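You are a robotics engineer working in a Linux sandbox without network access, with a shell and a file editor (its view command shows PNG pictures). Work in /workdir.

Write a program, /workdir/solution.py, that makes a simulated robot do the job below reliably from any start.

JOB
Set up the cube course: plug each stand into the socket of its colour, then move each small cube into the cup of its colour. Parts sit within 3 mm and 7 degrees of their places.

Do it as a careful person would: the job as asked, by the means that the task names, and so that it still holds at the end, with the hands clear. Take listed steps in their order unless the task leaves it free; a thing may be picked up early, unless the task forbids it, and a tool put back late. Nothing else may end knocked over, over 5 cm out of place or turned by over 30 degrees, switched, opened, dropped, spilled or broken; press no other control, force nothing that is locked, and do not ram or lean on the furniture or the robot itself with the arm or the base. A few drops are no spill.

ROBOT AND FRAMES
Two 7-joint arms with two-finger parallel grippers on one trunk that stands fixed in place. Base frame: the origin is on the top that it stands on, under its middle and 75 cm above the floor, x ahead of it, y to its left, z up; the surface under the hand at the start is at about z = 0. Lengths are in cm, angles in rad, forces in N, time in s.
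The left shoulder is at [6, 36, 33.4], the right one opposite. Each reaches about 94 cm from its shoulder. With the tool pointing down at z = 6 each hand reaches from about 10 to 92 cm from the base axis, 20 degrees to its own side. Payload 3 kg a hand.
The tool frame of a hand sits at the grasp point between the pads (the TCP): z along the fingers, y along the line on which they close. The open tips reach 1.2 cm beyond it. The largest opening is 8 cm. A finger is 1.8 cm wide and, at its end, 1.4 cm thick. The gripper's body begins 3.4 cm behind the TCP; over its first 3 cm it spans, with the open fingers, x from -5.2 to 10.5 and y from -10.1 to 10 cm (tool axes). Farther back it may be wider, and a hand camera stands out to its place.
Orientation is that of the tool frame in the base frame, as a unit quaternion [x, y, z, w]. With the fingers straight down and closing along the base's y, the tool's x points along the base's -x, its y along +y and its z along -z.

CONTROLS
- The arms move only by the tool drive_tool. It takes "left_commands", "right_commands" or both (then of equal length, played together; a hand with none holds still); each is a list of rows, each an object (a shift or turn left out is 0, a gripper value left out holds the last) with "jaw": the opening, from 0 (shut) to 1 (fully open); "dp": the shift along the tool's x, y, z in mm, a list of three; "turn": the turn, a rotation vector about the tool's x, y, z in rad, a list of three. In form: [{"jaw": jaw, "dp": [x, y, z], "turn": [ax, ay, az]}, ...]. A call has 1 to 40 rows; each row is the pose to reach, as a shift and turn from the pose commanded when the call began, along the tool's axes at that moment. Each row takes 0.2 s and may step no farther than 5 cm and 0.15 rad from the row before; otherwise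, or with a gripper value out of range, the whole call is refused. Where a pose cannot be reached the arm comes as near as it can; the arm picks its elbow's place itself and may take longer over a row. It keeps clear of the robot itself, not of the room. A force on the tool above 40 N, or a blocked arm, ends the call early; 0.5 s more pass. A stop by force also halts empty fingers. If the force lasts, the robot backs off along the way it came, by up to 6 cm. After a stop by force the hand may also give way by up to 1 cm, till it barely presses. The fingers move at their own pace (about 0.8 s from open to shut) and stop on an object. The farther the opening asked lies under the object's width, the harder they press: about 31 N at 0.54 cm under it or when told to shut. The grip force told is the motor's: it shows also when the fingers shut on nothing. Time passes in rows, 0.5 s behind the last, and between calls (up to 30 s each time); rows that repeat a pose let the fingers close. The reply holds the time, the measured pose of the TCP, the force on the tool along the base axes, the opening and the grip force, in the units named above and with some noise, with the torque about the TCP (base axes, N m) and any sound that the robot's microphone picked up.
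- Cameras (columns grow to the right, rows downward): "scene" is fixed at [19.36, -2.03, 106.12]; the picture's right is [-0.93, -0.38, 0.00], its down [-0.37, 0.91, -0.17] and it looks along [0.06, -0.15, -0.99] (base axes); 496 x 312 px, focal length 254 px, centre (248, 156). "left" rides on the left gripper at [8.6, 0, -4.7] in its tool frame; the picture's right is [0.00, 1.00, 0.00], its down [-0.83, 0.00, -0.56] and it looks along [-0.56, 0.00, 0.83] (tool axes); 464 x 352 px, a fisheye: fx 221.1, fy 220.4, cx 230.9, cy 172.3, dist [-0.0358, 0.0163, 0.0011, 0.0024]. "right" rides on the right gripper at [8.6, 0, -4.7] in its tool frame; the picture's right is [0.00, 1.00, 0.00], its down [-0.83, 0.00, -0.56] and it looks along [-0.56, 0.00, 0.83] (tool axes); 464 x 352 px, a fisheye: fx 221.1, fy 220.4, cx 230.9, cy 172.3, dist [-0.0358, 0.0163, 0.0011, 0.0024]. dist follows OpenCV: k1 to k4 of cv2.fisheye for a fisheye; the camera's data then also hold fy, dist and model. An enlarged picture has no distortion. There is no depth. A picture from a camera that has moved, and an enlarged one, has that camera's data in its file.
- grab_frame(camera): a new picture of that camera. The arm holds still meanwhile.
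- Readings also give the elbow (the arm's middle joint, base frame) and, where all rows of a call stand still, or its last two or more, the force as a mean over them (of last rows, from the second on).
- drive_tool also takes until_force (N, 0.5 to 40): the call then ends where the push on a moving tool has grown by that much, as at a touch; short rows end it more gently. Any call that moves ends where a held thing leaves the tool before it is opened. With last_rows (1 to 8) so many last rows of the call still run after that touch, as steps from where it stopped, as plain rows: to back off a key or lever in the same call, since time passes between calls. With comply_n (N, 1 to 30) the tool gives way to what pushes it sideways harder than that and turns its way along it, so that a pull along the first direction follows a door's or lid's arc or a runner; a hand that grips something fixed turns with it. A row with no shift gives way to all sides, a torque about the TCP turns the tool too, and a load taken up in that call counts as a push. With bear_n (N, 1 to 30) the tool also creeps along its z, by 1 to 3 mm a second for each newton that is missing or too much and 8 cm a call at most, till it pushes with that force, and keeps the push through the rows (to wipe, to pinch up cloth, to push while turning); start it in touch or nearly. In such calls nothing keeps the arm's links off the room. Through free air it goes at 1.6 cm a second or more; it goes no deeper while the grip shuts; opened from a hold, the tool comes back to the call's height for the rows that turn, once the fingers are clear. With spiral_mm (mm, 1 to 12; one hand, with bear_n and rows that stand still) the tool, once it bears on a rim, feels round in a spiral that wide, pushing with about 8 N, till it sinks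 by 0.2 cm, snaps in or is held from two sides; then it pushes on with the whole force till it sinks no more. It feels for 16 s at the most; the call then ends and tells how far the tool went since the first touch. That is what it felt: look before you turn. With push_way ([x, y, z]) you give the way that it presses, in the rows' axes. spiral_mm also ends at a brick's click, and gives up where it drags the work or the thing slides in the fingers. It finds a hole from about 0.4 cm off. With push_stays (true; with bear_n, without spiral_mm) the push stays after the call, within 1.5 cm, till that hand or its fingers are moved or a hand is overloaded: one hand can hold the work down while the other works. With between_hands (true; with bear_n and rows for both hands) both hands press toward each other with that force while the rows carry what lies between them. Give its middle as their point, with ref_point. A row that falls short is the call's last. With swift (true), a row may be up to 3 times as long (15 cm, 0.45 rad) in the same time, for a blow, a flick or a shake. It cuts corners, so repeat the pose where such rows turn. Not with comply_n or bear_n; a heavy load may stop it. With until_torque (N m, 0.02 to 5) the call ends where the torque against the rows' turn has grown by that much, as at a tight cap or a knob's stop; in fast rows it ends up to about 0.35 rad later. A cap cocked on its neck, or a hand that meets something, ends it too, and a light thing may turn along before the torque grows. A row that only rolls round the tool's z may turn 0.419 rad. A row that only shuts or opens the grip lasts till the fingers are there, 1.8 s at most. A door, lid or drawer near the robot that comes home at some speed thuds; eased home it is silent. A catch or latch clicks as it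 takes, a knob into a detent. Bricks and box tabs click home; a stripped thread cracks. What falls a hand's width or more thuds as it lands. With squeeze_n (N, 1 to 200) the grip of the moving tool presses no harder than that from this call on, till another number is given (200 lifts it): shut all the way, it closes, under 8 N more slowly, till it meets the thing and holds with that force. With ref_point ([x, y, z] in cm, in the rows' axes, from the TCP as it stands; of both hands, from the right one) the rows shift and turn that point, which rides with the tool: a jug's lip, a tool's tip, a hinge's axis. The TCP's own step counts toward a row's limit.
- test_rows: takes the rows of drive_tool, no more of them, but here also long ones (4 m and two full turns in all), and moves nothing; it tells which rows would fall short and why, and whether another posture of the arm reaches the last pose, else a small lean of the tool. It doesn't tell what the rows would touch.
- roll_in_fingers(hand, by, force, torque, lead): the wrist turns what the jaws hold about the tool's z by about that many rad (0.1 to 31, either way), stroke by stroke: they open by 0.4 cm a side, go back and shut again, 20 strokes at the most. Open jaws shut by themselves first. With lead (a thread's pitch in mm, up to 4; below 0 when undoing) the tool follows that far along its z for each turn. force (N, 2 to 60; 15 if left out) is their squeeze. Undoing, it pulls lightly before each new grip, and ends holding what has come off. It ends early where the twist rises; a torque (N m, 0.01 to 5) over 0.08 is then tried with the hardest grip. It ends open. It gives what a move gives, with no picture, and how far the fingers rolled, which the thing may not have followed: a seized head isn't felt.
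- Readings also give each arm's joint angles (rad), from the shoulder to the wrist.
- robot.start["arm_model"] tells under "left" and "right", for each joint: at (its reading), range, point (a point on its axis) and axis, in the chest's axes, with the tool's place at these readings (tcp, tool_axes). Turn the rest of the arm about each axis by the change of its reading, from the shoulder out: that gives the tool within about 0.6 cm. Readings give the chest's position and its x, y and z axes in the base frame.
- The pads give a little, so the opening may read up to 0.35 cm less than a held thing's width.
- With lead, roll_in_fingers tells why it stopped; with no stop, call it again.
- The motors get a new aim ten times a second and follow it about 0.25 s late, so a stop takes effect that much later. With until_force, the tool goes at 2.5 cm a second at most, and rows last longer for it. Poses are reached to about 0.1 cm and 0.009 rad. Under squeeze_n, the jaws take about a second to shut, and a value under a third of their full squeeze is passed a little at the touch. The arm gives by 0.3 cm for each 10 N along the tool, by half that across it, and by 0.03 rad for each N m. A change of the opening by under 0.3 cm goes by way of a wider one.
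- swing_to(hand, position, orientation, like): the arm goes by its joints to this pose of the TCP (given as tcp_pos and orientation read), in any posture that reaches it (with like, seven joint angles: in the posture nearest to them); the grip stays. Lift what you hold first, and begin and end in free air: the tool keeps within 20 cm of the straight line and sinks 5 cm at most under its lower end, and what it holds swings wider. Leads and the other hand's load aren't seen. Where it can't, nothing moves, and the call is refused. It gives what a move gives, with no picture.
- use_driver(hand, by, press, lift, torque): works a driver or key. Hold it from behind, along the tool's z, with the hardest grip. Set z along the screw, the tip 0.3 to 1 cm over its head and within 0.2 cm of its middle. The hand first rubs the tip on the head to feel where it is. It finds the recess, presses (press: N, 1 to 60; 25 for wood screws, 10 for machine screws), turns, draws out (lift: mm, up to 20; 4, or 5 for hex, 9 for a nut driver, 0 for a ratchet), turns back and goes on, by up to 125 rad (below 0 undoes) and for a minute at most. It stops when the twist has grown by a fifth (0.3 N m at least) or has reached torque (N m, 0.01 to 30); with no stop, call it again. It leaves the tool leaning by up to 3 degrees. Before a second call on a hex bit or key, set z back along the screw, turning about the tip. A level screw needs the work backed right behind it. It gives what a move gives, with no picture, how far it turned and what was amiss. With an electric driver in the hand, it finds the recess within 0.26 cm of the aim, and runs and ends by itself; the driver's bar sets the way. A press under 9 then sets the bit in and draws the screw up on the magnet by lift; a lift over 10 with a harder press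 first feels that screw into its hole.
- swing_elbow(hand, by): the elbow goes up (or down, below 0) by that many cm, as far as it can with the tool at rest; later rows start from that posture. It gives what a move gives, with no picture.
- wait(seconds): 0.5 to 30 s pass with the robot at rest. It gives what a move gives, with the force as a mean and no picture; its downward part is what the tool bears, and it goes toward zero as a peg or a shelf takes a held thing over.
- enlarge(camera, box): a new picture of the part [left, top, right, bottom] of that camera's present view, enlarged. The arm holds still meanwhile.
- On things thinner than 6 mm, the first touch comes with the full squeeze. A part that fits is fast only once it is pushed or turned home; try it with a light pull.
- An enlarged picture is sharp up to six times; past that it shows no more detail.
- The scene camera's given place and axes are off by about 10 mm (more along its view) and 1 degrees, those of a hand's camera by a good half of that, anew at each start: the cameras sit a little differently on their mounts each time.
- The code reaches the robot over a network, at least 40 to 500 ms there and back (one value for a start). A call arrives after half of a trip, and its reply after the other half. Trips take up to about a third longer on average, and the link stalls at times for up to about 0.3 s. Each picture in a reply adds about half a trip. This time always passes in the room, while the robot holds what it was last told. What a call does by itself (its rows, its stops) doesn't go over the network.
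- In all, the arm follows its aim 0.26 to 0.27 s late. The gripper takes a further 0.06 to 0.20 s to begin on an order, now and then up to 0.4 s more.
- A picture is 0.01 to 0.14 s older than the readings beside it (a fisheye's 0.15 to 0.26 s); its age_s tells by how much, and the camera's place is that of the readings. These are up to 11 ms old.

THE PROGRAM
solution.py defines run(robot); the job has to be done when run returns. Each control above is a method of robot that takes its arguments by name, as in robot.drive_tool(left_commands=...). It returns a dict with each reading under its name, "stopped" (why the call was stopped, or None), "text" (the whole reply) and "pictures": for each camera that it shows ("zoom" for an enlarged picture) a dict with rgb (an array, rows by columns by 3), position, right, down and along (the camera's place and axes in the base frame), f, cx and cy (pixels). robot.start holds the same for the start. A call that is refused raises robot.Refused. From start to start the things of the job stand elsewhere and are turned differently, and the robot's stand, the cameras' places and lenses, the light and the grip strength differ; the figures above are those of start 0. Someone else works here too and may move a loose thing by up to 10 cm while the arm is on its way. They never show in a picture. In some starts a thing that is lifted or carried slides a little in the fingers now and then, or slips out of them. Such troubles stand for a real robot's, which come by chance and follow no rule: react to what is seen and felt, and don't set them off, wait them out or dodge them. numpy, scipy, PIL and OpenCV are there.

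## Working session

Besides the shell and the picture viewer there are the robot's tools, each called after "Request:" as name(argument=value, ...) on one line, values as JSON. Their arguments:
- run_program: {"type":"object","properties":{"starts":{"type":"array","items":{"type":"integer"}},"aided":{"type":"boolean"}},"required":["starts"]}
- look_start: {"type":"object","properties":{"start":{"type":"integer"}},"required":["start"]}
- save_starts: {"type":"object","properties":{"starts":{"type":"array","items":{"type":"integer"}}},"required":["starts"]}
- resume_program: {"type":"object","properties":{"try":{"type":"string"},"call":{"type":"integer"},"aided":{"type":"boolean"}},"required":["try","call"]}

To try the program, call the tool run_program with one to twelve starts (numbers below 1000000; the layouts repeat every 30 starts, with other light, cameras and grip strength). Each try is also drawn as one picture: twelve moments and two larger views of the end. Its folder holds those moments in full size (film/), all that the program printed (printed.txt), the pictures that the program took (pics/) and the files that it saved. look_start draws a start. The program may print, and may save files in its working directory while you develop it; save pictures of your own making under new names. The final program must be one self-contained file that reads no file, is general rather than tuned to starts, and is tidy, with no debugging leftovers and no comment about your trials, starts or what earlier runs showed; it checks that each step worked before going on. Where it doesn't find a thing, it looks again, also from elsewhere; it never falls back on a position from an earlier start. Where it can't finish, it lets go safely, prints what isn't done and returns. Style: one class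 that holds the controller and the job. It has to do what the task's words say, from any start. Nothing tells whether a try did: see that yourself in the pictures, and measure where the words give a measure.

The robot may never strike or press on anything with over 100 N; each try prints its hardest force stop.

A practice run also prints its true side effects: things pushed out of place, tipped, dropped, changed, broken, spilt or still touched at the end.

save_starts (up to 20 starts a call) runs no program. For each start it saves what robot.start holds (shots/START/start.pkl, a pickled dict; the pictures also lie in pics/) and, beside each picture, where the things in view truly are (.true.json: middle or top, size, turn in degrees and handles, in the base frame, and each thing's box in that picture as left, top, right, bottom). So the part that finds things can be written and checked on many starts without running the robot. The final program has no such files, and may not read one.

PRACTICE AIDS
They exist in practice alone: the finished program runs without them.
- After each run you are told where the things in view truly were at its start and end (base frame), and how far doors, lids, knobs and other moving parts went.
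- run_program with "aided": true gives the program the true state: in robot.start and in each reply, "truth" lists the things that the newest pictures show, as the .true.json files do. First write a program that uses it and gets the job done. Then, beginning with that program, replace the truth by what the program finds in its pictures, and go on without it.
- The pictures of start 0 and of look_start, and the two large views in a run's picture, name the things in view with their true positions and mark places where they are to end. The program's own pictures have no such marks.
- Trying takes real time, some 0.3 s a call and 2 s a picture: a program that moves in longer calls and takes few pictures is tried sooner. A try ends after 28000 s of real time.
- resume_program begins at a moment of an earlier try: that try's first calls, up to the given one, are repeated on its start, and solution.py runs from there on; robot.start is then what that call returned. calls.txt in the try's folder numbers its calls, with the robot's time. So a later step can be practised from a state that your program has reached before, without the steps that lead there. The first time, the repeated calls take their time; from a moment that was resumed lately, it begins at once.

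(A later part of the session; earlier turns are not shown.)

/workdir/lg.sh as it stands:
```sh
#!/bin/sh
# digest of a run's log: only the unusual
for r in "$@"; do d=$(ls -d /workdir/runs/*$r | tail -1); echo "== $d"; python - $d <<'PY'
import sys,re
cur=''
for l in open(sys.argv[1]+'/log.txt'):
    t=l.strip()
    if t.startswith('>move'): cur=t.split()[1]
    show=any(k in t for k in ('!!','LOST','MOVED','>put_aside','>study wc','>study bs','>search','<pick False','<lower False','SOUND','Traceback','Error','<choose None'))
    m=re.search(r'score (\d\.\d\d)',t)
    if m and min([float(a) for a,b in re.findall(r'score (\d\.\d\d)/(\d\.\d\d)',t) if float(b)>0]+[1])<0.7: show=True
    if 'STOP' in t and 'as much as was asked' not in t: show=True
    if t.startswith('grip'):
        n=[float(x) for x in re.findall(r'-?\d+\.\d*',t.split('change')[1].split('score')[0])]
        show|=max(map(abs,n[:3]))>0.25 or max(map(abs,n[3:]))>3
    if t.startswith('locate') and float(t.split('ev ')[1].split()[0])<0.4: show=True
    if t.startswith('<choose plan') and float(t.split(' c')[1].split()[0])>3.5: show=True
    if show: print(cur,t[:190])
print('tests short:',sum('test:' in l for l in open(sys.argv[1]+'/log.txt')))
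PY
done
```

Request:
run_program(starts=[61,33,34,37,41,42,44,45,46,47,49,51])

```text
start 61: the program ran to its end; ended at 416 s after 262 calls; force stops 0; side effects: none; picture: runs/016_start61/film.png
truly, at the start (base frame, cm): small cube middle [48.9, -42.8, 2.0], turned 135.0 degrees; cube stand middle [41.7, -22.4, 3.0], turned 152.0 degrees; small cube middle [40.1, -53.9, 2.0], turned 119.0 degrees; cube stand middle [33.1, -12.3, 4.2], turned 7.0 degrees; small blue cube middle [25.3, 3.2, 2.2], turned -125.0 degrees; cube stand middle [40.3, -32.2, 3.6], turned -178.0 degrees; small cube middle [52.0, -22.9, 2.0], turned -51.0 degrees; cube stand middle [40.5, -38.6, 4.2], turned 2.0 degrees; small cube middle [47.6, -57.3, 2.0], turned 103.0 degrees; four-way jumper socket middle [55.7, -5.5, 0.3], turned -10.0 degrees; far silicone mat middle [52.8, 7.4, 0.2], turned -91.0 degrees; black jumper wire middle [47.3, -7.0, 0.3]; white jumper wire middle [47.1, -7.1, 0.3]; spare ribbon cable middle [46.5, -6.2, 0.3]; half-size breadboard middle [77.5, 2.8, 0.9], turned -51.0 degrees; mini breadboard middle [78.1, -5.5, 0.7], turned -99.0 degrees
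truly, at the end (base frame, cm): small cube middle [19.6, -35.1, 3.4], turned 90.0 degrees; cube stand middle [19.6, -19.9, 3.6], turned 90.0 degrees; small cube middle [19.6, -19.8, 7.0], turned -180.0 degrees; cube stand middle [24.0, -27.4, 5.4], turned -90.0 degrees; small blue cube middle [23.9, -27.4, 10.6], turned -90.0 degrees; cube stand middle [28.4, -19.9, 4.2], turned -91.0 degrees; small cube middle [28.5, -19.9, 8.2], turned -1.0 degrees; cube stand middle [28.4, -35.0, 4.8], turned -90.0 degrees; small cube middle [28.4, -35.0, 9.4], turned 90.0 degrees; spare ribbon cable middle [46.5, -6.2, 0.3]; white jumper wire middle [47.1, -7.1, 0.3]; black jumper wire middle [47.3, -7.0, 0.3]; four-way jumper plug middle [39.5, -12.0, 0.1], turned -121.0 degrees; jumper pin middle [41.6, -12.4, 0.1], turned -101.0 degrees; jumper pin middle [42.3, -13.9, 0.1], turned -86.0 degrees; four-way jumper socket middle [55.7, -5.5, 0.3], turned -10.0 degrees
truly, parts that move: parts scale tare button slides from 0 (shut) to 2 (open) mm: -0 at the start, -0 to -0 on the way, -0 at the end; coarse current knob turns from 0 (shut) to 270 (open) degrees: 27 at the start, 27 to 27 on the way, 27 at the end; fine current knob turns from 0 (shut) to 270 (open) degrees: 185 at the start, 185 to 185 on the way, 185 at the end; test key slides from 0 (shut) to 2 (open) mm: -0 at the start, -0 to -0 on the way, -0 at the end
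t 416 real 711 cpu 33 views 48 attempts [1, 1, 1, 1, 2, 1, 1, 1, 1]

start 33: the program ran to its end; ended at 402 s after 254 calls; force stops 0; side effects: none; picture: runs/016_start33/film.png
truly, at the start (base frame, cm): small cube middle [51.4, -50.5, 2.0], turned 89.0 degrees; cube stand middle [42.6, -13.3, 3.0], turned -1.0 degrees; small cube middle [50.3, -41.7, 2.0], turned 177.0 degrees; cube stand middle [42.5, -19.7, 4.8], turned -91.0 degrees; small blue cube middle [33.8, 9.5, 2.3], turned -47.0 degrees; cube stand middle [42.3, -26.1, 3.6], turned 179.0 degrees; small cube middle [51.6, -28.6, 2.0], turned -107.0 degrees; cube stand middle [42.2, -32.5, 4.2], turned -1.0 degrees; small cube middle [59.6, -45.3, 2.0], turned 5.0 degrees; white jumper wire middle [52.1, -2.1, 0.3]; black jumper wire middle [52.3, -2.0, 0.3]; spare ribbon cable middle [51.5, -1.2, 0.3]; four-way jumper socket middle [60.7, -0.5, 0.3], turned -10.0 degrees; four-way jumper plug middle [44.5, -7.0, 0.1], turned -121.0 degrees; far silicone mat middle [57.8, 12.4, 0.2], turned -91.0 degrees; cube tray middle [32.0, -45.0, 1.0], turned -86.0 degrees
truly, at the end (base frame, cm): small cube middle [24.7, -30.1, 3.4], turned 90.0 degrees; cube stand middle [24.6, -14.9, 3.6], turned 90.0 degrees; small cube middle [24.7, -15.0, 7.0], turned -90.0 degrees; cube stand middle [29.0, -22.5, 5.4], turned -90.0 degrees; small blue cube middle [29.1, -22.5, 10.6], turned -90.0 degrees; cube stand middle [33.4, -14.9, 4.2], turned -90.0 degrees; small cube middle [33.4, -14.9, 8.2], turned -90.0 degrees; cube stand middle [33.4, -30.1, 4.8], turned -90.0 degrees; small cube middle [33.4, -30.1, 9.4], turned 0.0 degrees; four-way jumper plug middle [44.5, -7.0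, 0.1], turned -121.0 degrees; jumper pin middle [46.6, -7.4, 0.1], turned -101.0 degrees; jumper pin middle [47.3, -8.9, 0.1], turned -86.0 degrees; spare ribbon cable middle [51.5, -1.2, 0.3]; white jumper wire middle [52.1, -2.1, 0.3]; black jumper wire middle [52.3, -2.0, 0.3]; stand holder middle [42.4, -22.9, 0.7], turned -91.0 degrees
truly, parts that move: parts scale tare button slides from 0 (shut) to 2 (open) mm: -0 at the start, -0 to -0 on the way, -0 at the end; coarse current knob turns from 0 (shut) to 270 (open) degrees: 27 at the start, 27 to 27 on the way, 27 at the end; coarse voltage knob turns from 0 (shut) to 270 (open) degrees: 40.5 at the start, 40.5 to 40.5 on the way, 40.5 at the end; fine current knob turns from 0 (shut) to 270 (open) degrees: 185 at the start, 185 to 185 on the way, 185 at the end; fine voltage knob turns from 0 (shut) to 270 (open) degrees: 94.5 at the start, 94.5 to 94.5 on the way, 94.5 at the end; test key slides from 0 (shut) to 2 (open) mm: -0 at the start, -0 to -0 on the way, -0 at the end
t 402 real 663 cpu 29 views 48 attempts [1, 1, 1, 1, 2, 1, 1, 1, 1]

start 34: the program ran to its end; ended at 376 s after 253 calls; force stops 0; side effects: none; picture: runs/016_start34/film.png
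truly, at the start (base frame, cm): small cube middle [49.0, -51.8, 2.0], turned -43.0 degrees; cube stand middle [38.5, -9.9, 3.0], turned 0.0 degrees; small cube middle [48.2, -12.0, 2.0], turned -152.0 degrees; cube stand middle [38.5, -16.3, 4.8], turned -90.0 degrees; small blue cube middle [35.0, 4.6, 2.2], turned -96.0 degrees; cube stand middle [38.5, -22.7, 3.6], turned -180.0 degrees; small cube middle [41.3, -48.1, 2.0], turned -25.0 degrees; cube stand middle [38.5, -29.1, 4.2], turned 0.0 degrees; small cube middle [45.5, -37.0, 2.0], turned 135.0 degrees; white jumper wire middle [47.1, 2.9, 0.3]; black jumper wire middle [47.3, 3.0, 0.3]; spare ribbon cable middle [46.5, 3.8, 0.3]; four-way jumper socket middle [55.7, 4.5, 0.3], turned -10.0 degrees; four-way jumper plug middle [39.5, -2.0, 0.1], turned -121.0 degrees; pliers middle [49.7, -62.7, 0.8], turned -30.0 degrees; penlight cell middle [60.1, -40.0, 0.7], turned -85.0 degrees
truly, at the end (base frame, cm): small cube middle [19.5, -25.1, 3.4], turned 0.0 degrees; cube stand middle [19.6, -9.9, 3.6], turned 90.0 degrees; small cube middle [19.6, -9.8, 7.0], turned 180.0 degrees; cube stand middle [24.0, -17.5, 5.4], turned -90.0 degrees; small blue cube middle [24.1, -17.4, 10.6], turned -90.0 degrees; cube stand middle [28.4, -9.9, 4.2], turned -90.0 degrees; small cube middle [28.5, -9.8, 8.2], turned 0.0 degrees; cube stand middle [28.4, -25.1, 4.8], turned -90.0 degrees; small cube middle [28.5, -25.1, 9.4], turned 90.0 degrees; jumper pin middle [42.3, -3.9, 0.1], turned -86.0 degrees; jumper pin middle [41.6, -2.4, 0.1], turned -101.0 degrees; four-way jumper plug middle [39.5, -2.0, 0.1], turned -121.0 degrees; white jumper wire middle [47.1, 2.9, 0.3]; black jumper wire middle [47.3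, 3.0, 0.3]; spare ribbon cable middle [46.5, 3.8, 0.3]; stand holder middle [38.5, -19.5, 0.7], turned -90.0 degrees
truly, parts that move: parts scale tare button slides from 0 (shut) to 2 (open) mm: -0 at the start, -0 to -0 on the way, -0 at the end; coarse current knob turns from 0 (shut) to 270 (open) degrees: 27 at the start, 27 to 27 on the way, 27 at the end; coarse voltage knob turns from 0 (shut) to 270 (open) degrees: 40.5 at the start, 40.5 to 40.5 on the way, 40.5 at the end; fine current knob turns from 0 (shut) to 270 (open) degrees: 185 at the start, 185 to 185 on the way, 185 at the end; fine voltage knob turns from 0 (shut) to 270 (open) degrees: 94.5 at the start, 94.5 to 94.5 on the way, 94.5 at the end; test key slides from 0 (shut) to 2 (open) mm: -0 at the start, -0 to -0 on the way, -0 at the end; tester contact slides from 0 (shut) to 3 (open) mm: -0 at the start, -0 to -0 on the way, -0 at the end
t 376 real 629 cpu 28 views 48 attempts [1, 1, 1, 1, 2, 1, 1, 1, 1]

start 37: the program ran to its end; ended at 431 s after 252 calls; force stops 0; side effects: none; picture: runs/016_start37/film.png
truly, at the start (base frame, cm): small cube middle [52.9, -50.2, 2.0], turned -27.0 degrees; cube stand middle [38.5, -9.9, 3.0], turned 0.0 degrees; small cube middle [51.6, -39.2, 2.0], turned -83.0 degrees; cube stand middle [38.5, -16.3, 4.8], turned -90.0 degrees; small blue cube middle [35.1, 3.5, 2.2], turned 87.0 degrees; cube stand middle [38.5, -22.7, 3.6], turned -180.0 degrees; small cube middle [49.2, -31.4, 2.0], turned 10.0 degrees; cube stand middle [38.5, -29.1, 4.2], turned 0.0 degrees; small cube middle [42.5, -37.3, 2.0], turned -154.0 degrees; pliers middle [49.7, -62.7, 0.8], turned -30.0 degrees; parts scale middle [27.5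, -61.5, 0.9], turned -90.0 degrees; penlight cell middle [60.1, -40.0, 0.7], turned -85.0 degrees; cube tray middle [27.0, -40.0, 1.0], turned -86.0 degrees; penlight cell middle [63.6, -40.0, 0.7], turned -92.0 degrees; cell tester middle [65.4, -57.5, 0.9], turned -90.0 degrees; test key middle [67.3, -60.5, 1.9], slid to -0.0 (shut 0.0, open 0.2)
truly, at the end (base frame, cm): small cube middle [19.7, -25.1, 3.4], turned 0.0 degrees; cube stand middle [19.6, -9.9, 3.6], turned 90.0 degrees; small cube middle [19.7, -9.9, 7.0], turned -1.0 degrees; cube stand middle [24.0, -17.5, 5.4], turned -90.0 degrees; small blue cube middle [24.0, -17.5, 10.6], turned 90.0 degrees; cube stand middle [28.4, -9.9, 4.2], turned -90.0 degrees; small cube middle [28.4, -9.9, 8.2], turned 90.0 degrees; cube stand middle [28.4, -25.1, 4.8], turned -90.0 degrees; small cube middle [28.3, -25.0, 9.4], turned -180.0 degrees; jumper pin middle [42.3, -3.9, 0.1], turned -86.0 degrees; jumper pin middle [41.6, -2.4, 0.1], turned -101.0 degrees; four-way jumper plug middle [39.5, -2.0, 0.1], turned -121.0 degrees; white jumper wire middle [47.1, 2.9, 0.3]; black jumper wire middle [47.3, 3.0, 0.3]; spare ribbon cable middle [46.5, 3.8, 0.3]; stand holder middle [38.5, -19.5, 0.7], turned -90.0 degrees
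truly, parts that move: test key slides from 0 (shut) to 2 (open) mm: -0 at the start, -0 to -0 on the way, -0 at the end; parts scale tare button slides from 0 (shut) to 2 (open) mm: -0 at the start, -0 to -0 on the way, -0 at the end; coarse current knob turns from 0 (shut) to 270 (open) degrees: 27 at the start, 27 to 27 on the way, 27 at the end; coarse voltage knob turns from 0 (shut) to 270 (open) degrees: 40.5 at the start, 40.5 to 40.5 on the way, 40.5 at the end; fine current knob turns from 0 (shut) to 270 (open) degrees: 185 at the start, 185 to 185 on the way, 185 at the end; fine voltage knob turns from 0 (shut) to 270 (open) degrees: 94.5 at the start, 94.5 to 94.5 on the way, 94.5 at the end; tester contact slides from 0 (shut) to 3 (open) mm: -0 at the start, -0 to -0 on the way, -0 at the end
t 431 real 704 cpu 32 views 49 attempts [1, 1, 1, 1, 2, 1, 1, 1, 1]

start 41: the program ran to its end; ended at 387 s after 262 calls; force stops 0; side effects: none; picture: runs/016_start41/film.png
truly, at the start (base frame, cm): small cube middle [52.8, -47.0, 2.0], turned 1.0 degrees; cube stand middle [35.6, -2.3, 2.0], turned 80.0 degrees; small cube middle [48.1, -18.2, 2.0], turned -160.0 degrees; cube stand middle [37.9, -17.0, 4.8], turned -88.0 degrees; small blue cube middle [33.6, 4.3, 2.2], turned -171.0 degrees; cube stand middle [38.1, -23.4, 3.6], turned -178.0 degrees; small cube middle [41.5, -44.8, 2.0], turned -61.0 degrees; cube stand middle [38.2, -29.8, 4.2], turned 2.0 degrees; small cube middle [48.7, -33.5, 2.0], turned -163.0 degrees; four-way jumper socket middle [55.7, 4.5, 0.3], turned -10.0 degrees; link wire middle [70.2, -9.9, 1.7]; black jumper wire middle [47.3, 3.0, 0.3]; white jumper wire middle [47.1, 2.9, 0.3];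 spare ribbon cable middle [46.5, 3.8, 0.3]; mini breadboard middle [78.1, 4.5, 0.7], turned -99.0 degrees; pliers middle [49.7, -62.7, 0.8], turned -30.0 degrees
truly, at the end (base frame, cm): small cube middle [19.6, -25.0, 3.4], turned 90.0 degrees; cube stand middle [19.6, -9.9, 3.6], turned -90.0 degrees; small cube middle [19.7, -9.8, 7.0], turned -180.0 degrees; cube stand middle [24.0, -17.5, 5.4], turned -90.0 degrees; small blue cube middle [24.1, -17.4, 10.6], turned -179.0 degrees; cube stand middle [28.4, -9.9, 4.2], turned -90.0 degrees; small cube middle [28.5, -9.8, 8.2], turned 0.0 degrees; cube stand middle [28.4, -25.1, 4.8], turned -90.0 degrees; small cube middle [28.4, -25.0, 9.4], turned -179.0 degrees; jumper pin middle [42.3, -3.9, 0.1], turned -86.0 degrees; jumper pin middle [41.6, -2.4, 0.1], turned -101.0 degrees; four-way jumper plug middle [39.5, -2.0, 0.1], turned -121.0 degrees; white jumper wire middle [47.1, 2.9, 0.3]; black jumper wire middle [47.3, 3.0, 0.3]; spare ribbon cable middle [46.5, 3.8, 0.3]; stand holder middle [38.0, -20.2, 0.7], turned -88.0 degrees
truly, parts that move: parts scale tare button slides from 0 (shut) to 2 (open) mm: -0 at the start, -0 to -0 on the way, -0 at the end; coarse current knob turns from 0 (shut) to 270 (open) degrees: 27 at the start, 27 to 27 on the way, 27 at the end; fine current knob turns from 0 (shut) to 270 (open) degrees: 185 at the start, 185 to 185 on the way, 185 at the end; test key slides from 0 (shut) to 2 (open) mm: -0 at the start, -0 to -0 on the way, -0 at the end
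t 387 real 652 cpu 29 views 47 attempts [1, 1, 1, 1, 2, 1, 1, 1, 1]

start 42: the program ran to its end; ended at 454 s after 264 calls; force stops 0; side effects: none; picture: runs/016_start42/film.png
truly, at the start (base frame, cm): small cube middle [43.7, -53.6, 2.0], turned -149.0 degrees; cube stand middle [45.3, -14.4, 3.0], turned -2.0 degrees; small cube middle [56.1, -44.0, 2.0], turned 95.0 degrees; cube stand middle [45.1, -20.8, 4.8], turned -92.0 degrees; small blue cube middle [38.3, -0.1, 2.2], turned -20.0 degrees; cube stand middle [44.9, -27.2, 3.6], turned 178.0 degrees; small cube middle [54.4, -50.5, 2.0], turned -89.0 degrees; cube stand middle [44.7, -33.6, 4.2], turned -2.0 degrees; small cube middle [54.8, -16.8, 2.0], turned 37.0 degrees; four-way jumper socket middle [60.7, -0.5, 0.3], turned -10.0 degrees; white jumper wire middle [52.1, -2.1, 0.3]; black jumper wire middle [52.3, -2.0, 0.3]; parts scale middle [32.5, -66.5, 0.9], turned -90.0 degrees; spare ribbon cable middle [51.5, -1.2, 0.3]; cube tray middle [32.0, -45.0, 1.0], turned -86.0 degrees; link wire middle [75.2, -14.9, 1.7]
truly, at the end (base frame, cm): small cube middle [24.6, -30.1, 3.4], turned -180.0 degrees; cube stand middle [24.6, -14.9, 3.6], turned 90.0 degrees; small cube middle [24.6, -15.0, 7.0], turned 90.0 degrees; cube stand middle [29.0, -22.6, 5.4], turned -90.0 degrees; small blue cube middle [29.0, -22.6, 10.6], turned 0.0 degrees; cube stand middle [33.4, -14.9, 4.2], turned -90.0 degrees; small cube middle [33.4, -14.9, 8.2], turned 0.0 degrees; cube stand middle [33.4, -30.1, 4.8], turned -90.0 degrees; small cube middle [33.5, -30.1, 9.4], turned 0.0 degrees; four-way jumper plug middle [44.5, -7.0, 0.1], turned -121.0 degrees; jumper pin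 middle [46.6, -7.4, 0.1], turned -101.0 degrees; jumper pin middle [47.3, -8.9, 0.1], turned -86.0 degrees; spare ribbon cable middle [51.5, -1.2, 0.3]; white jumper wire middle [52.1, -2.1, 0.3]; black jumper wire middle [52.3, -2.0, 0.3]; mini screwdriver middle [36.0, 13.1, 0.6], turned -106.0 degrees
truly, parts that move: parts scale tare button slides from 0 (shut) to 2 (open) mm: -0 at the start, -0 to -0 on the way, -0 at the end; coarse current knob turns from 0 (shut) to 270 (open) degrees: 27 at the start, 27 to 27 on the way, 27 at the end; coarse voltage knob turns from 0 (shut) to 270 (open) degrees: 40.5 at the start, 40.5 to 40.5 on the way, 40.5 at the end; fine current knob turns from 0 (shut) to 270 (open) degrees: 185 at the start, 185 to 185 on the way, 185 at the end; test key slides from 0 (shut) to 2 (open) mm: -0 at the start, -0 to -0 on the way, -0 at the end; fine voltage knob turns from 0 (shut) to 270 (open) degrees: 94.5 at the start, 94.5 to 94.5 on the way, 94.5 at the end
t 454 real 744 cpu 29 views 48 attempts [1, 1, 1, 1, 2, 1, 1, 1, 1]

start 44: the program ran to its end; ended at 380 s after 249 calls; force stops 0; side effects: none; picture: runs/016_start44/film.png
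truly, at the start (base frame, cm): small cube middle [56.9, -48.3, 2.0], turned -79.0 degrees; cube stand middle [36.1, -6.5, 2.4], turned 3.0 degrees; small cube middle [46.2, -4.7, 2.0], turned 162.0 degrees; cube stand middle [37.9, -16.5, 4.8], turned -90.0 degrees; small blue cube middle [36.2, 4.2, 2.3], turned -64.0 degrees; cube stand middle [37.8, -22.9, 3.6], turned 180.0 degrees; small cube middle [41.2, -45.2, 2.0], turned -38.0 degrees; cube stand middle [37.8, -29.3, 4.2], turned 0.0 degrees; small cube middle [49.4, -42.3, 2.0], turned -62.0 degrees; pliers middle [49.7, -62.7, 0.8], turned -30.0 degrees; link wire middle [70.2, -9.9, 1.7]; parts scale middle [27.5, -61.5, 0.9], turned -90.0 degrees; four-way jumper socket middle [55.7, 4.5, 0.3], turned -10.0 degrees; cube tray middle [27.0, -40.0, 1.0], turned -86.0 degrees; double breadboard middle [73.2, -18.4, 1.5], turned -75.0 degrees; penlight cell middle [60.1, -40.0, 0.7], turned -85.0 degrees
truly, at the end (base frame, cm): small cube middle [19.6, -25.1, 3.4], turned 0.0 degrees; cube stand middle [19.6, -9.9, 3.6], turned 90.0 degrees; small cube middle [19.7, -9.9, 7.0], turned 180.0 degrees; cube stand middle [24.0, -17.5, 5.4], turned -90.0 degrees; small blue cube middle [24.1, -17.5, 10.6], turned -90.0 degrees; cube stand middle [28.4, -9.9, 4.2], turned -90.0 degrees; small cube middle [28.4, -9.9, 8.2], turned 0.0 degrees; cube stand middle [28.5, -25.1, 4.8], turned -90.0 degrees; small cube middle [28.4, -25.1, 9.4], turned -90.0 degrees; jumper pin middle [42.3, -3.9, 0.1], turned -86.0 degrees; jumper pin middle [41.6, -2.4, 0.1], turned -101.0 degrees; four-way jumper plug middle [39.5, -2.0, 0.1], turned -121.0 degrees; white jumper wire middle [47.1, 2.9, 0.3]; black jumper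 wire middle [47.3, 3.0, 0.3]; spare ribbon cable middle [46.5, 3.8, 0.3]; stand holder middle [37.8, -19.7, 0.7], turned -90.0 degrees
truly, parts that move: parts scale tare button slides from 0 (shut) to 2 (open) mm: -0 at the start, -0 to -0 on the way, -0 at the end; fine current knob turns from 0 (shut) to 270 (open) degrees: 185 at the start, 185 to 185 on the way, 185 at the end; test key slides from 0 (shut) to 2 (open) mm: -0 at the start, -0 to -0 on the way, -0 at the end
t 380 real 629 cpu 28 views 48 attempts [1, 1, 1, 1, 2, 1, 1, 1, 1]

start 45: the program ran to its end; ended at 463 s after 247 calls; force stops 0; side effects: none; picture: runs/016_start45/film.png
truly, at the start (base frame, cm): small cube middle [45.7, -48.6, 2.0], turned 20.0 degrees; cube stand middle [33.5, -2.2, 2.4], turned -7.0 degrees; small cube middle [54.3, -50.9, 2.0], turned -167.0 degrees; cube stand middle [42.7, -14.3, 4.8], turned -89.0 degrees; small blue cube middle [30.1, 15.8, 2.2], turned 94.0 degrees; cube stand middle [42.8, -20.7, 3.6], turned -179.0 degrees; small cube middle [43.3, -38.2, 2.0], turned -132.0 degrees; cube stand middle [42.8, -27.1, 4.2], turned 1.0 degrees; small cube middle [52.1, -36.3, 2.0], turned 79.0 degrees; white jumper wire middle [52.1, 2.9, 0.3]; black jumper wire middle [52.3, 3.0, 0.3]; spare ribbon cable middle [51.5, 3.8, 0.3]; four-way jumper plug middle [44.5, -2.0, 0.1], turned -121.0 degrees; four-way jumper socket middle [60.7, 4.5, 0.3], turned -10.0 degrees; parts scale middle [32.5, -61.5, 0.9], turned -90.0 degrees; stand holder middle [42.7, -17.5, 0.7], turned -89.0 degrees
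truly, at the end (base frame, cm): small cube middle [24.6, -25.1, 3.4], turned 0.0 degrees; cube stand middle [24.6, -9.9, 3.6], turned -90.0 degrees; small cube middle [24.5, -9.9, 7.0], turned -90.0 degrees; cube stand middle [29.0, -17.6, 5.4], turned -90.0 degrees; small blue cube middle [29.1, -17.6, 10.6], turned 90.0 degrees; cube stand middle [33.5, -10.0, 4.2], turned -90.0 degrees; small cube middle [33.4, -10.0, 8.2], turned -90.0 degrees; cube stand middle [33.4, -25.2, 4.8], turned -90.0 degrees; small cube middle [33.4, -25.2, 9.4], turned 0.0 degrees; four-way jumper plug middle [44.5, -2.0, 0.1], turned -121.0 degrees; jumper pin middle [46.6, -2.4, 0.1], turned -101.0 degrees; jumper pin middle [47.3, -3.9, 0.1], turned -86.0 degrees; white jumper wire middle [52.1, 2.9, 0.3]; stand holder middle [42.7, -17.5, 0.7], turned -89.0 degrees; spare ribbon cable middle [51.5, 3.8, 0.3]; black jumper wire middle [52.3, 3.0, 0.3]
truly, parts that move: parts scale tare button slides from 0 (shut) to 2 (open) mm: -0 at the start, -0 to -0 on the way, -0 at the end; coarse current knob turns from 0 (shut) to 270 (open) degrees: 27 at the start, 27 to 27 on the way, 27 at the end; coarse voltage knob turns from 0 (shut) to 270 (open) degrees: 40.5 at the start, 40.5 to 40.5 on the way, 40.5 at the end; fine current knob turns from 0 (shut) to 270 (open) degrees: 185 at the start, 185 to 185 on the way, 185 at the end; fine voltage knob turns from 0 (shut) to 270 (open) degrees: 94.5 at the start, 94.5 to 94.5 on the way, 94.5 at the end; test key slides from 0 (shut) to 2 (open) mm: -0 at the start, -0 to -0 on the way, -0 at the end
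t 463 real 735 cpu 29 views 48 attempts [1, 1, 1, 1, 2, 1, 1, 1, 1]

start 46: the program ran to its end; ended at 332 s after 231 calls; force stops 0; side effects: none; picture: runs/016_start46/film.png
truly, at the start (base frame, cm): small cube middle [37.2, -40.3, 2.0], turned 177.0 degrees; cube stand middle [38.9, -10.3, 3.0], turned -3.0 degrees; small cube middle [48.1, -36.4, 2.0], turned 154.0 degrees; cube stand middle [38.6, -16.7, 4.8], turned -93.0 degrees; small blue cube middle [30.2, 3.1, 2.2], turned 67.0 degrees; cube stand middle [38.2, -23.1, 3.6], turned 177.0 degrees; small cube middle [46.1, -9.7, 2.0], turned 114.0 degrees; cube stand middle [37.8, -29.5, 4.2], turned -3.0 degrees; small cube middle [49.1, -51.0, 2.0], turned -44.0 degrees; link wire middle [70.2, -9.9, 1.7]; pliers middle [49.7, -62.7, 0.8], turned -30.0 degrees; four-way jumper socket middle [55.7, 4.5, 0.3], turned -10.0 degrees; white jumper wire middle [47.1, 2.9, 0.3]; black jumper wire middle [47.3, 3.0, 0.3]; spare ribbon cable middle [46.5, 3.8, 0.3]; marker pen middle [58.0, -26.0, 0.9], turned -65.0 degrees
truly, at the end (base frame, cm): small cube middle [19.6, -25.2, 3.4], turned 180.0 degrees; cube stand middle [19.7, -10.0, 3.6], turned 90.0 degrees; small cube middle [19.7, -9.9, 7.0], turned 180.0 degrees; cube stand middle [24.1, -17.6, 5.4], turned -90.0 degrees; small blue cube middle [24.1, -17.6, 10.6], turned 90.0 degrees; cube stand middle [28.5, -9.9, 4.2], turned -90.0 degrees; small cube middle [28.5, -9.9, 8.2], turned 90.0 degrees; cube stand middle [28.4, -25.1, 4.8], turned -90.0 degrees; small cube middle [28.5, -25.0, 9.4], turned -90.0 degrees; jumper pin middle [42.3, -3.9, 0.1], turned -86.0 degrees; jumper pin middle [41.6, -2.4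, 0.1], turned -101.0 degrees; four-way jumper plug middle [39.5, -2.0, 0.1], turned -121.0 degrees; white jumper wire middle [47.1, 2.9, 0.3]; black jumper wire middle [47.3, 3.0, 0.3]; spare ribbon cable middle [46.5, 3.8, 0.3]; stand holder middle [38.4, -19.9, 0.7], turned -93.0 degrees
truly, parts that move: parts scale tare button slides from 0 (shut) to 2 (open) mm: -0 at the start, -0 to -0 on the way, -0 at the end; coarse current knob turns from 0 (shut) to 270 (open) degrees: 27 at the start, 27 to 27 on the way, 27 at the end; coarse voltage knob turns from 0 (shut) to 270 (open) degrees: 40.5 at the start, 40.5 to 40.5 on the way, 40.5 at the end; fine current knob turns from 0 (shut) to 270 (open) degrees: 185 at the start, 185 to 185 on the way, 185 at the end; fine voltage knob turns from 0 (shut) to 270 (open) degrees: 94.5 at the start, 94.5 to 94.5 on the way, 94.5 at the end; test key slides from 0 (shut) to 2 (open) mm: -0 at the start, -0 to -0 on the way, -0 at the end; tester contact slides from 0 (shut) to 3 (open) mm: -0 at the start, -0 to -0 on the way, -0 at the end
t 332 real 566 cpu 25 views 44 attempts [1, 1, 1, 1, 1, 1, 1, 1, 1]

start 47: the program ran to its end; ended at 484 s after 259 calls; force stops 0; side effects: none; picture: runs/016_start47/film.png
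truly, at the start (base frame, cm): small cube middle [48.0, -46.0, 2.0], turned 59.0 degrees; cube stand middle [37.4, -8.5, 3.0], turned -3.0 degrees; small cube middle [48.4, -10.2, 2.0], turned 19.0 degrees; cube stand middle [37.0, -14.9, 4.8], turned -93.0 degrees; small blue cube middle [31.2, 1.9, 2.3], turned -112.0 degrees; cube stand middle [36.7, -21.3, 3.6], turned 177.0 degrees; small cube middle [42.6, -38.7, 2.0], turned 108.0 degrees; cube stand middle [36.3, -27.7, 4.2], turned -3.0 degrees; small cube middle [47.4, -22.3, 2.0], turned 123.0 degrees; link wire middle [70.2, -9.9, 1.7]; four-way jumper socket middle [55.7, 4.5, 0.3], turned -10.0 degrees; mini breadboard middle [78.1, 4.5, 0.7], turned -99.0 degrees; half-size breadboard middle [77.5, 12.8, 0.9], turned -51.0 degrees; double breadboard middle [73.2, -18.4, 1.5], turned -75.0 degrees; black jumper wire middle [47.3, 3.0, 0.3]; white jumper wire middle [47.1, 2.9, 0.3]
truly, at the end (base frame, cm): small cube middle [19.6, -25.0, 3.4], turned 90.0 degrees; cube stand middle [19.6, -9.9, 3.6], turned 90.0 degrees; small cube middle [19.6, -9.9, 7.0], turned 0.0 degrees; cube stand middle [24.0, -17.5, 5.4], turned -90.0 degrees; small blue cube middle [24.1, -17.5, 10.6], turned -90.0 degrees; cube stand middle [28.4, -9.9, 4.2], turned -90.0 degrees; small cube middle [28.4, -9.8, 8.2], turned 180.0 degrees; cube stand middle [28.4, -25.1, 4.8], turned -90.0 degrees; small cube middle [28.5, -25.0, 9.4], turned 90.0 degrees; jumper pin middle [42.3, -3.9, 0.1], turned -86.0 degrees; jumper pin middle [41.6, -2.4, 0.1], turned -101.0 degrees; four-way jumper plug middle [39.5, -2.0, 0.1], turned -121.0 degrees; white jumper wire middle [47.1, 2.9, 0.3]; black jumper wire middle [47.3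, 3.0, 0.3]; spare ribbon cable middle [46.5, 3.8, 0.3]; stand holder middle [36.8, -18.1, 0.7], turned -93.0 degrees
truly, parts that move: coarse current knob turns from 0 (shut) to 270 (open) degrees: 27 at the start, 27 to 27 on the way, 27 at the end; coarse voltage knob turns from 0 (shut) to 270 (open) degrees: 40.5 at the start, 40.5 to 40.5 on the way, 40.5 at the end; fine current knob turns from 0 (shut) to 270 (open) degrees: 185 at the start, 185 to 185 on the way, 185 at the end; fine voltage knob turns from 0 (shut) to 270 (open) degrees: 94.5 at the start, 94.5 to 94.5 on the way, 94.5 at the end; test key slides from 0 (shut) to 2 (open) mm: -0 at the start, -0 to -0 on the way, -0 at the end; parts scale tare button slides from 0 (shut) to 2 (open) mm: -0 at the start, -0 to -0 on the way, -0 at the end
t 484 real 767 cpu 31 views 48 attempts [1, 1, 1, 1, 2, 1, 1, 1, 1]

start 49: the program ran to its end; ended at 450 s after 244 calls; force stops 0; side effects: none; picture: runs/016_start49/film.png
truly, at the start (base frame, cm): small cube middle [66.3, -47.7, 2.0], turned 26.0 degrees; cube stand middle [39.9, -9.7, 3.0], turned -5.0 degrees; small cube middle [39.0, -43.4, 2.0], turned 82.0 degrees; cube stand middle [39.3, -16.0, 4.8], turned -95.0 degrees; small blue cube middle [16.7, 5.0, 2.2], turned -152.0 degrees; cube stand middle [38.6, -22.4, 3.6], turned 175.0 degrees; small cube middle [50.6, -52.3, 2.0], turned 22.0 degrees; cube stand middle [38.0, -28.8, 4.2], turned -5.0 degrees; small cube middle [49.3, -30.6, 2.0], turned 131.0 degrees; link wire middle [70.2, -9.9, 1.7]; pliers middle [49.7, -62.7, 0.8], turned -30.0 degrees; four-way jumper socket middle [55.7, 4.5, 0.3], turned -10.0 degrees; marker pen middle [58.0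, -26.0, 0.9], turned -65.0 degrees; double breadboard middle [73.2, -18.4, 1.5], turned -75.0 degrees; white jumper wire middle [47.1, 2.9, 0.3]; penlight cell middle [60.1, -40.0, 0.7], turned -85.0 degrees
truly, at the end (base frame, cm): small cube middle [19.7, -25.2, 3.4], turned 90.0 degrees; cube stand middle [19.6, -9.9, 3.6], turned 90.0 degrees; small cube middle [19.6, -9.8, 7.0], turned 180.0 degrees; cube stand middle [24.0, -17.5, 5.4], turned -90.0 degrees; small blue cube middle [24.0, -17.6, 10.6], turned -90.0 degrees; cube stand middle [28.4, -9.9, 4.2], turned -90.0 degrees; small cube middle [28.4, -9.9, 8.2], turned 90.0 degrees; cube stand middle [28.5, -25.1, 4.8], turned -90.0 degrees; small cube middle [28.5, -25.1, 9.4], turned 90.0 degrees; jumper pin middle [42.3, -3.9, 0.1], turned -86.0 degrees; jumper pin middle [41.6, -2.4, 0.1], turned -101.0 degrees; four-way jumper plug middle [39.5, -2.0, 0.1], turned -121.0 degrees; white jumper wire middle [47.1, 2.9, 0.3]; black jumper wire middle [47.3, 3.0, 0.3]; spare ribbon cable middle [46.5, 3.8, 0.3]; stand holder middle [38.9, -19.2, 0.7], turned -96.0 degrees
truly, parts that move: parts scale tare button slides from 0 (shut) to 2 (open) mm: -0 at the start, -0 to -0 on the way, -0 at the end; test key slides from 0 (shut) to 2 (open) mm: -0 at the start, -0 to -0 on the way, -0 at the end; tester contact slides from 0 (shut) to 3 (open) mm: -0 at the start, -0 to -0 on the way, -0 at the end; fine current knob turns from 0 (shut) to 270 (open) degrees: 185 at the start, 185 to 185 on the way, 185 at the end; power supply switch turns from -12 (shut) to 12 (open) degrees: 12 at the start, 12 to 12 on the way, 12 at the end
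t 450 real 724 cpu 31 views 48 attempts [1, 1, 1, 1, 2, 1, 1, 1, 1]

start 51: the program ran to its end; ended at 398 s after 251 calls; force stops 0; side effects: none; picture: runs/016_start51/film.png
truly, at the start (base frame, cm): small cube middle [53.7, -48.3, 2.0], turned -94.0 degrees; cube stand middle [38.2, -9.4, 3.0], turned 2.0 degrees; small cube middle [50.2, -37.2, 2.0], turned 73.0 degrees; cube stand middle [38.5, -15.8, 4.8], turned -88.0 degrees; small blue cube middle [30.1, 15.7, 2.3], turned 140.0 degrees; cube stand middle [38.7, -22.2, 3.6], turned -178.0 degrees; small cube middle [46.5, -21.1, 2.0], turned 130.0 degrees; cube stand middle [38.9, -28.6, 4.2], turned 2.0 degrees; small cube middle [39.9, -44.3, 2.0], turned 102.0 degrees; parts scale middle [27.5, -61.5, 0.9], turned -90.0 degrees; pliers middle [49.7, -62.7, 0.8], turned -30.0 degrees; link wire middle [70.2, -9.9, 1.7]; four-way jumper socket middle [55.7, 4.5, 0.3], turned -10.0 degrees; cube tray middle [27.0, -40.0, 1.0], turned -86.0 degrees; white jumper wire middle [47.1, 2.9, 0.3]; black jumper wire middle [47.3, 3.0, 0.3]
truly, at the end (base frame, cm): small cube middle [19.7, -25.1, 3.4], turned 0.0 degrees; cube stand middle [19.6, -9.9, 3.6], turned 90.0 degrees; small cube middle [19.6, -9.9, 7.0], turned 90.0 degrees; cube stand middle [24.0, -17.5, 5.4], turned -90.0 degrees; small blue cube middle [24.0, -17.5, 10.6], turned -180.0 degrees; cube stand middle [28.4, -9.9, 4.2], turned -90.0 degrees; small cube middle [28.4, -9.8, 8.2], turned 180.0 degrees; cube stand middle [28.4, -25.1, 4.8], turned -90.0 degrees; small cube middle [28.5, -25.0, 9.4], turned 90.0 degrees; jumper pin middle [42.3, -3.9, 0.1], turned -86.0 degrees; jumper pin middle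 [41.6, -2.4, 0.1], turned -101.0 degrees; four-way jumper plug middle [39.5, -2.0, 0.1], turned -121.0 degrees; white jumper wire middle [47.1, 2.9, 0.3]; black jumper wire middle [47.3, 3.0, 0.3]; spare ribbon cable middle [46.5, 3.8, 0.3]; stand holder middle [38.6, -19.0, 0.7], turned -88.0 degrees
truly, parts that move: parts scale tare button slides from 0 (shut) to 2 (open) mm: -0 at the start, -0 to -0 on the way, -0 at the end; fine current knob turns from 0 (shut) to 270 (open) degrees: 185 at the start, 185 to 185 on the way, 185 at the end; test key slides from 0 (shut) to 2 (open) mm: -0 at the start, -0 to -0 on the way, -0 at the end
t 398 real 649 cpu 30 views 48 attempts [1, 1, 1, 1, 2, 1, 1, 1, 1]
```

```bash
cd /workdir && cp main.py main_v3.py; ls runs/016_start61; ./lg.sh 016_start61 016_start33 016_start34 016_start37 016_start41 016_start42 016_start44 016_start45 016_start46 016_start47 016_start49 016_start51 | grep -v "put_aside wc" | cut -c1-180; grep -h "END cp" runs/016*/log.txt; for d in runs/016*; do grep -o "j3 -\?[0-9.]*" $d/log.txt | awk '{v=$2<0?-$2:$2; if(v>m&&v!=1.34&&v!=1.35)m=v} END{printf "%s ",m}'; done
```

```text
calls.txt
film
film.png
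log.txt
pics
printed.txt
solution.py
views.pkl
== /workdir/runs/016_start61
wc <choose plan(left c10.2 drop0.80 grip[-2.   -0.    0.35] pick [50.97  6.26  4.54] y-90.3 t0.3 place [ 21.55 -35.07   6.56] y179.8 t0.0)
rc <choose plan(right c9.9 drop0.00 grip[ 0.45  0.   -0.43] pick [ 40.29 -53.78   3.23] y29.4 t30.2 place [ 19.59 -19.69   8.41] y89.8 t30.0)
yc <choose plan(right c7.4 drop0.00 grip[ 0.45  0.   -0.43] pick [ 47.78 -57.12   3.47] y12.8 t30.0 place [ 28.52 -35.09  10.81] y-0.2 t30.0)
tests short: 7
== /workdir/runs/016_start33
rc <choose plan(right c4.8 drop0.00 grip[ 0.31  0.   -0.5 ] pick [ 50.4  -41.69   3.41] y-3.5 t20.1 place [ 24.6  -14.77   8.49] y90.0 t20.0)
tests short: 0
== /workdir/runs/016_start34
wc <choose plan(left c4.3 drop0.00 grip[-0.69 -0.    0.47] pick [ 48.29 -21.77   4.31] y-89.6 t9.5 place [ 19.61 -24.35   5.77] y-89.9 t10.0)
yc <choose plan(right c4.9 drop0.00 grip[ 0.97  0.   -0.26] pick [ 46.02 -36.49   3.35] y45.4 t19.9 place [ 29.23 -25.09  10.85] y0.1 t20.0)
tests short: 0
== /workdir/runs/016_start37
rs grip [-0.77 -0.03 -0.01] change [-0.02 -0.03  0.32] [-0.02  4.5   0.32] score 0.89/0.76 [ 0.56 -0.56] | base [-0.01  0.01 -0.  ] 0.01 score 0.90/0.40
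wc <choose plan(left c4.3 drop0.00 grip[-0.69 -0.    0.47] pick [ 50.5  -11.04   4.29] y-89.7 t9.6 place [ 19.58 -24.33   5.75] y-90.0 t10.0)
yc <choose plan(left c3.6 drop0.00 grip[-0.16  0.   -0.54] pick [ 42.5  -37.24   3.34] y-65.0 t10.0 place [ 28.38 -25.03  10.85] y-90.0 t10.0)
tests short: 0
== /workdir/runs/016_start41
rs <choose plan(left c12.3 drop0.00 grip[ 0.97 -0.    0.52] pick [35.89 -0.74  3.45] y-100.0 t18.3 place [19.6  -8.92  5.51] y90.0 t55.0)
wc <choose plan(left c4.3 drop0.00 grip[-0.69 -0.    0.47] pick [51.01 -5.51  4.33] y-90.2 t9.5 place [ 19.6  -24.34   5.76] y-90.0 t10.0)
tests short: 2
== /workdir/runs/016_start42
rc <choose plan(right c4.9 drop0.00 grip[ 0.31 -0.   -0.5 ] pick [ 56.09 -43.97   3.28] y95.1 t20.1 place [ 24.58 -14.78   8.44] y89.9 t20.0)
tests short: 0
== /workdir/runs/016_start44
wc <choose plan(left c4.4 drop0.00 grip[-0.69 -0.    0.47] pick [ 48.   -24.01   4.41] y-90.2 t9.9 place [ 19.55 -24.32   5.78] y-90.2 t10.0)
yc <choose plan(right c4.9 drop0.00 grip[ 0.97  0.   -0.26] pick [ 50.07 -41.84   3.47] y28.8 t19.5 place [ 29.17 -25.11  10.87] y-0.2 t20.0)
tests short: 0
== /workdir/runs/016_start45
 locate bc [5, 6, 10, 11] ev 0.39 [30.03 15.75  4.37] y3.9 t0.1 0.2s
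tests short: 0
== /workdir/runs/016_start46
wc <choose plan(left c3.8 drop0.00 grip[-0.69  0.    0.47] pick [ 37.24 -39.62   4.4 ] y-93.7 t9.9 place [ 19.63 -24.36   5.78] y-89.9 t10.0)
yc <choose plan(right c4.9 drop0.00 grip[ 0.97  0.   -0.26] pick [ 49.65 -50.42   3.34] y45.8 t20.3 place [ 29.25 -25.11  10.86] y0.1 t20.0)
tests short: 0
== /workdir/runs/016_start47
wc <choose plan(left c4.3 drop0.00 grip[-0.69 -0.    0.47] pick [55.96 -3.57  4.33] y-89.9 t9.5 place [ 19.56 -24.32   5.75] y-90.1 t10.0)
tests short: 0
== /workdir/runs/016_start49
 locate bc [5, 6, 10, 11] ev 0.39 [16.57  5.02  4.04] y27.8 t0.3 0.4s
ys grip [-0.07 -0.02  0.  ] change [-0.07 -0.02  0.4 ] [ 0.19 -0.3  -0.04] score 0.96/0.82 [ 0.46 -0.46] | base [ 0.02 -0.   -0.01] 0.01 score 0.82/0.60
wc track wc  [ 48.21 -21.76   3.99] y90.2 t0.2 moved [-0.04 -0.01 -0.02] 0.3 score 0.61/1.00
wc <choose plan(left c4.4 drop0.00 grip[-0.69 -0.    0.47] pick [ 48.2  -21.     4.33] y-89.8 t10.1 place [ 19.55 -24.32   5.74] y-90.1 t10.0)
tests short: 0
== /workdir/runs/016_start51
 locate bc [5, 6, 10, 11] ev 0.37 [30.08 15.67  4.2 ] y51.1 t0.3 0.2s
wc <choose plan(left c4.3 drop0.00 grip[-0.69 -0.    0.47] pick [50.58 -8.31  4.31] y-90.0 t9.6 place [ 19.6  -24.33   5.78] y-90.1 t10.0)
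yc <choose plan(right c4.9 drop0.00 grip[ 0.97  0.   -0.26] pick [ 40.71 -44.09   3.43] y12.5 t20.0 place [ 29.21 -25.11  10.86] y-0.1 t20.0)
tests short: 0
END cp [ 29.   -22.49   0.06] y-0.0 t0.0
END cp [ 24.   -17.5    0.02] y0.1 t0.0
END cp [ 23.98 -17.49   0.  ] y0.0 t0.0
END cp [ 24.   -17.5    0.01] y0.0 t0.0
END cp [ 28.98 -22.5    0.01] y-0.1 t0.0
END cp [ 23.97 -17.49   0.04] y-0.2 t0.0
END cp [ 28.99 -17.48   0.03] y-0.0 t0.0
END cp [ 24.02 -17.52   0.03] y0.1 t0.0
END cp [ 23.97 -17.48   0.01] y-0.1 t0.0
END cp [ 23.96 -17.48  -0.  ] y-0.1 t0.0
END cp [ 24.01 -17.5    0.03] y-0.1 t0.0
END cp [ 23.97 -27.48   0.01] y-0.2 t0.0
0.64 1.33 0.60 1.54 1.33 0.52 0.50 0.60 1.33 0.67 0.59 1.33 
```

```bash
cd /workdir && ls && cat build.sh && wc -l p1_geo.py p2_vis.py p3_job.py dbg.py main.py solution.py
```

```text
B.pkl
D.pkl
X.pkl
base.py
build.sh
c1.py
c2.py
common.py
dbg.py
dv.py
e1.py
e2.py
e3.py
e4.py
e5.py
e6.py
e7.py
faces.pkl
fit0.py
h1.py
h2.py
h3.py
lab.py
lg.sh
m1.py
m1b.py
m2.py
m2b.py
main.py
main_v1.py
main_v2.py
main_v3.py
mont.py
p1_geo.py
p2_vis.py
p3_job.py
pics
runs
sheet.py
shots
solution.py
start0
t1.py
t10.py
t11.py
t12.py
t13.py
t2.py
t3.py
t4.py
t5.py
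t6.py
t7.py
t8.py
t9.py
tr.py
v
vv.py
#!/bin/sh
# usage: build.sh [dbg]
cd /workdir
{ cat p1_geo.py; echo; echo; cat p2_vis.py; if [ -f p3_job.py ]; then echo; echo; cat p3_job.py; fi; } > main.py
if [ "$1" = dbg ]; then cat main.py dbg.py > solution.py; elif [ "$1" = final ]; then cp main.py solution.py; fi
   423 p1_geo.py
   361 p2_vis.py
   598 p3_job.py
    69 dbg.py
  1386 main.py
  1455 solution.py
  4292 total
```

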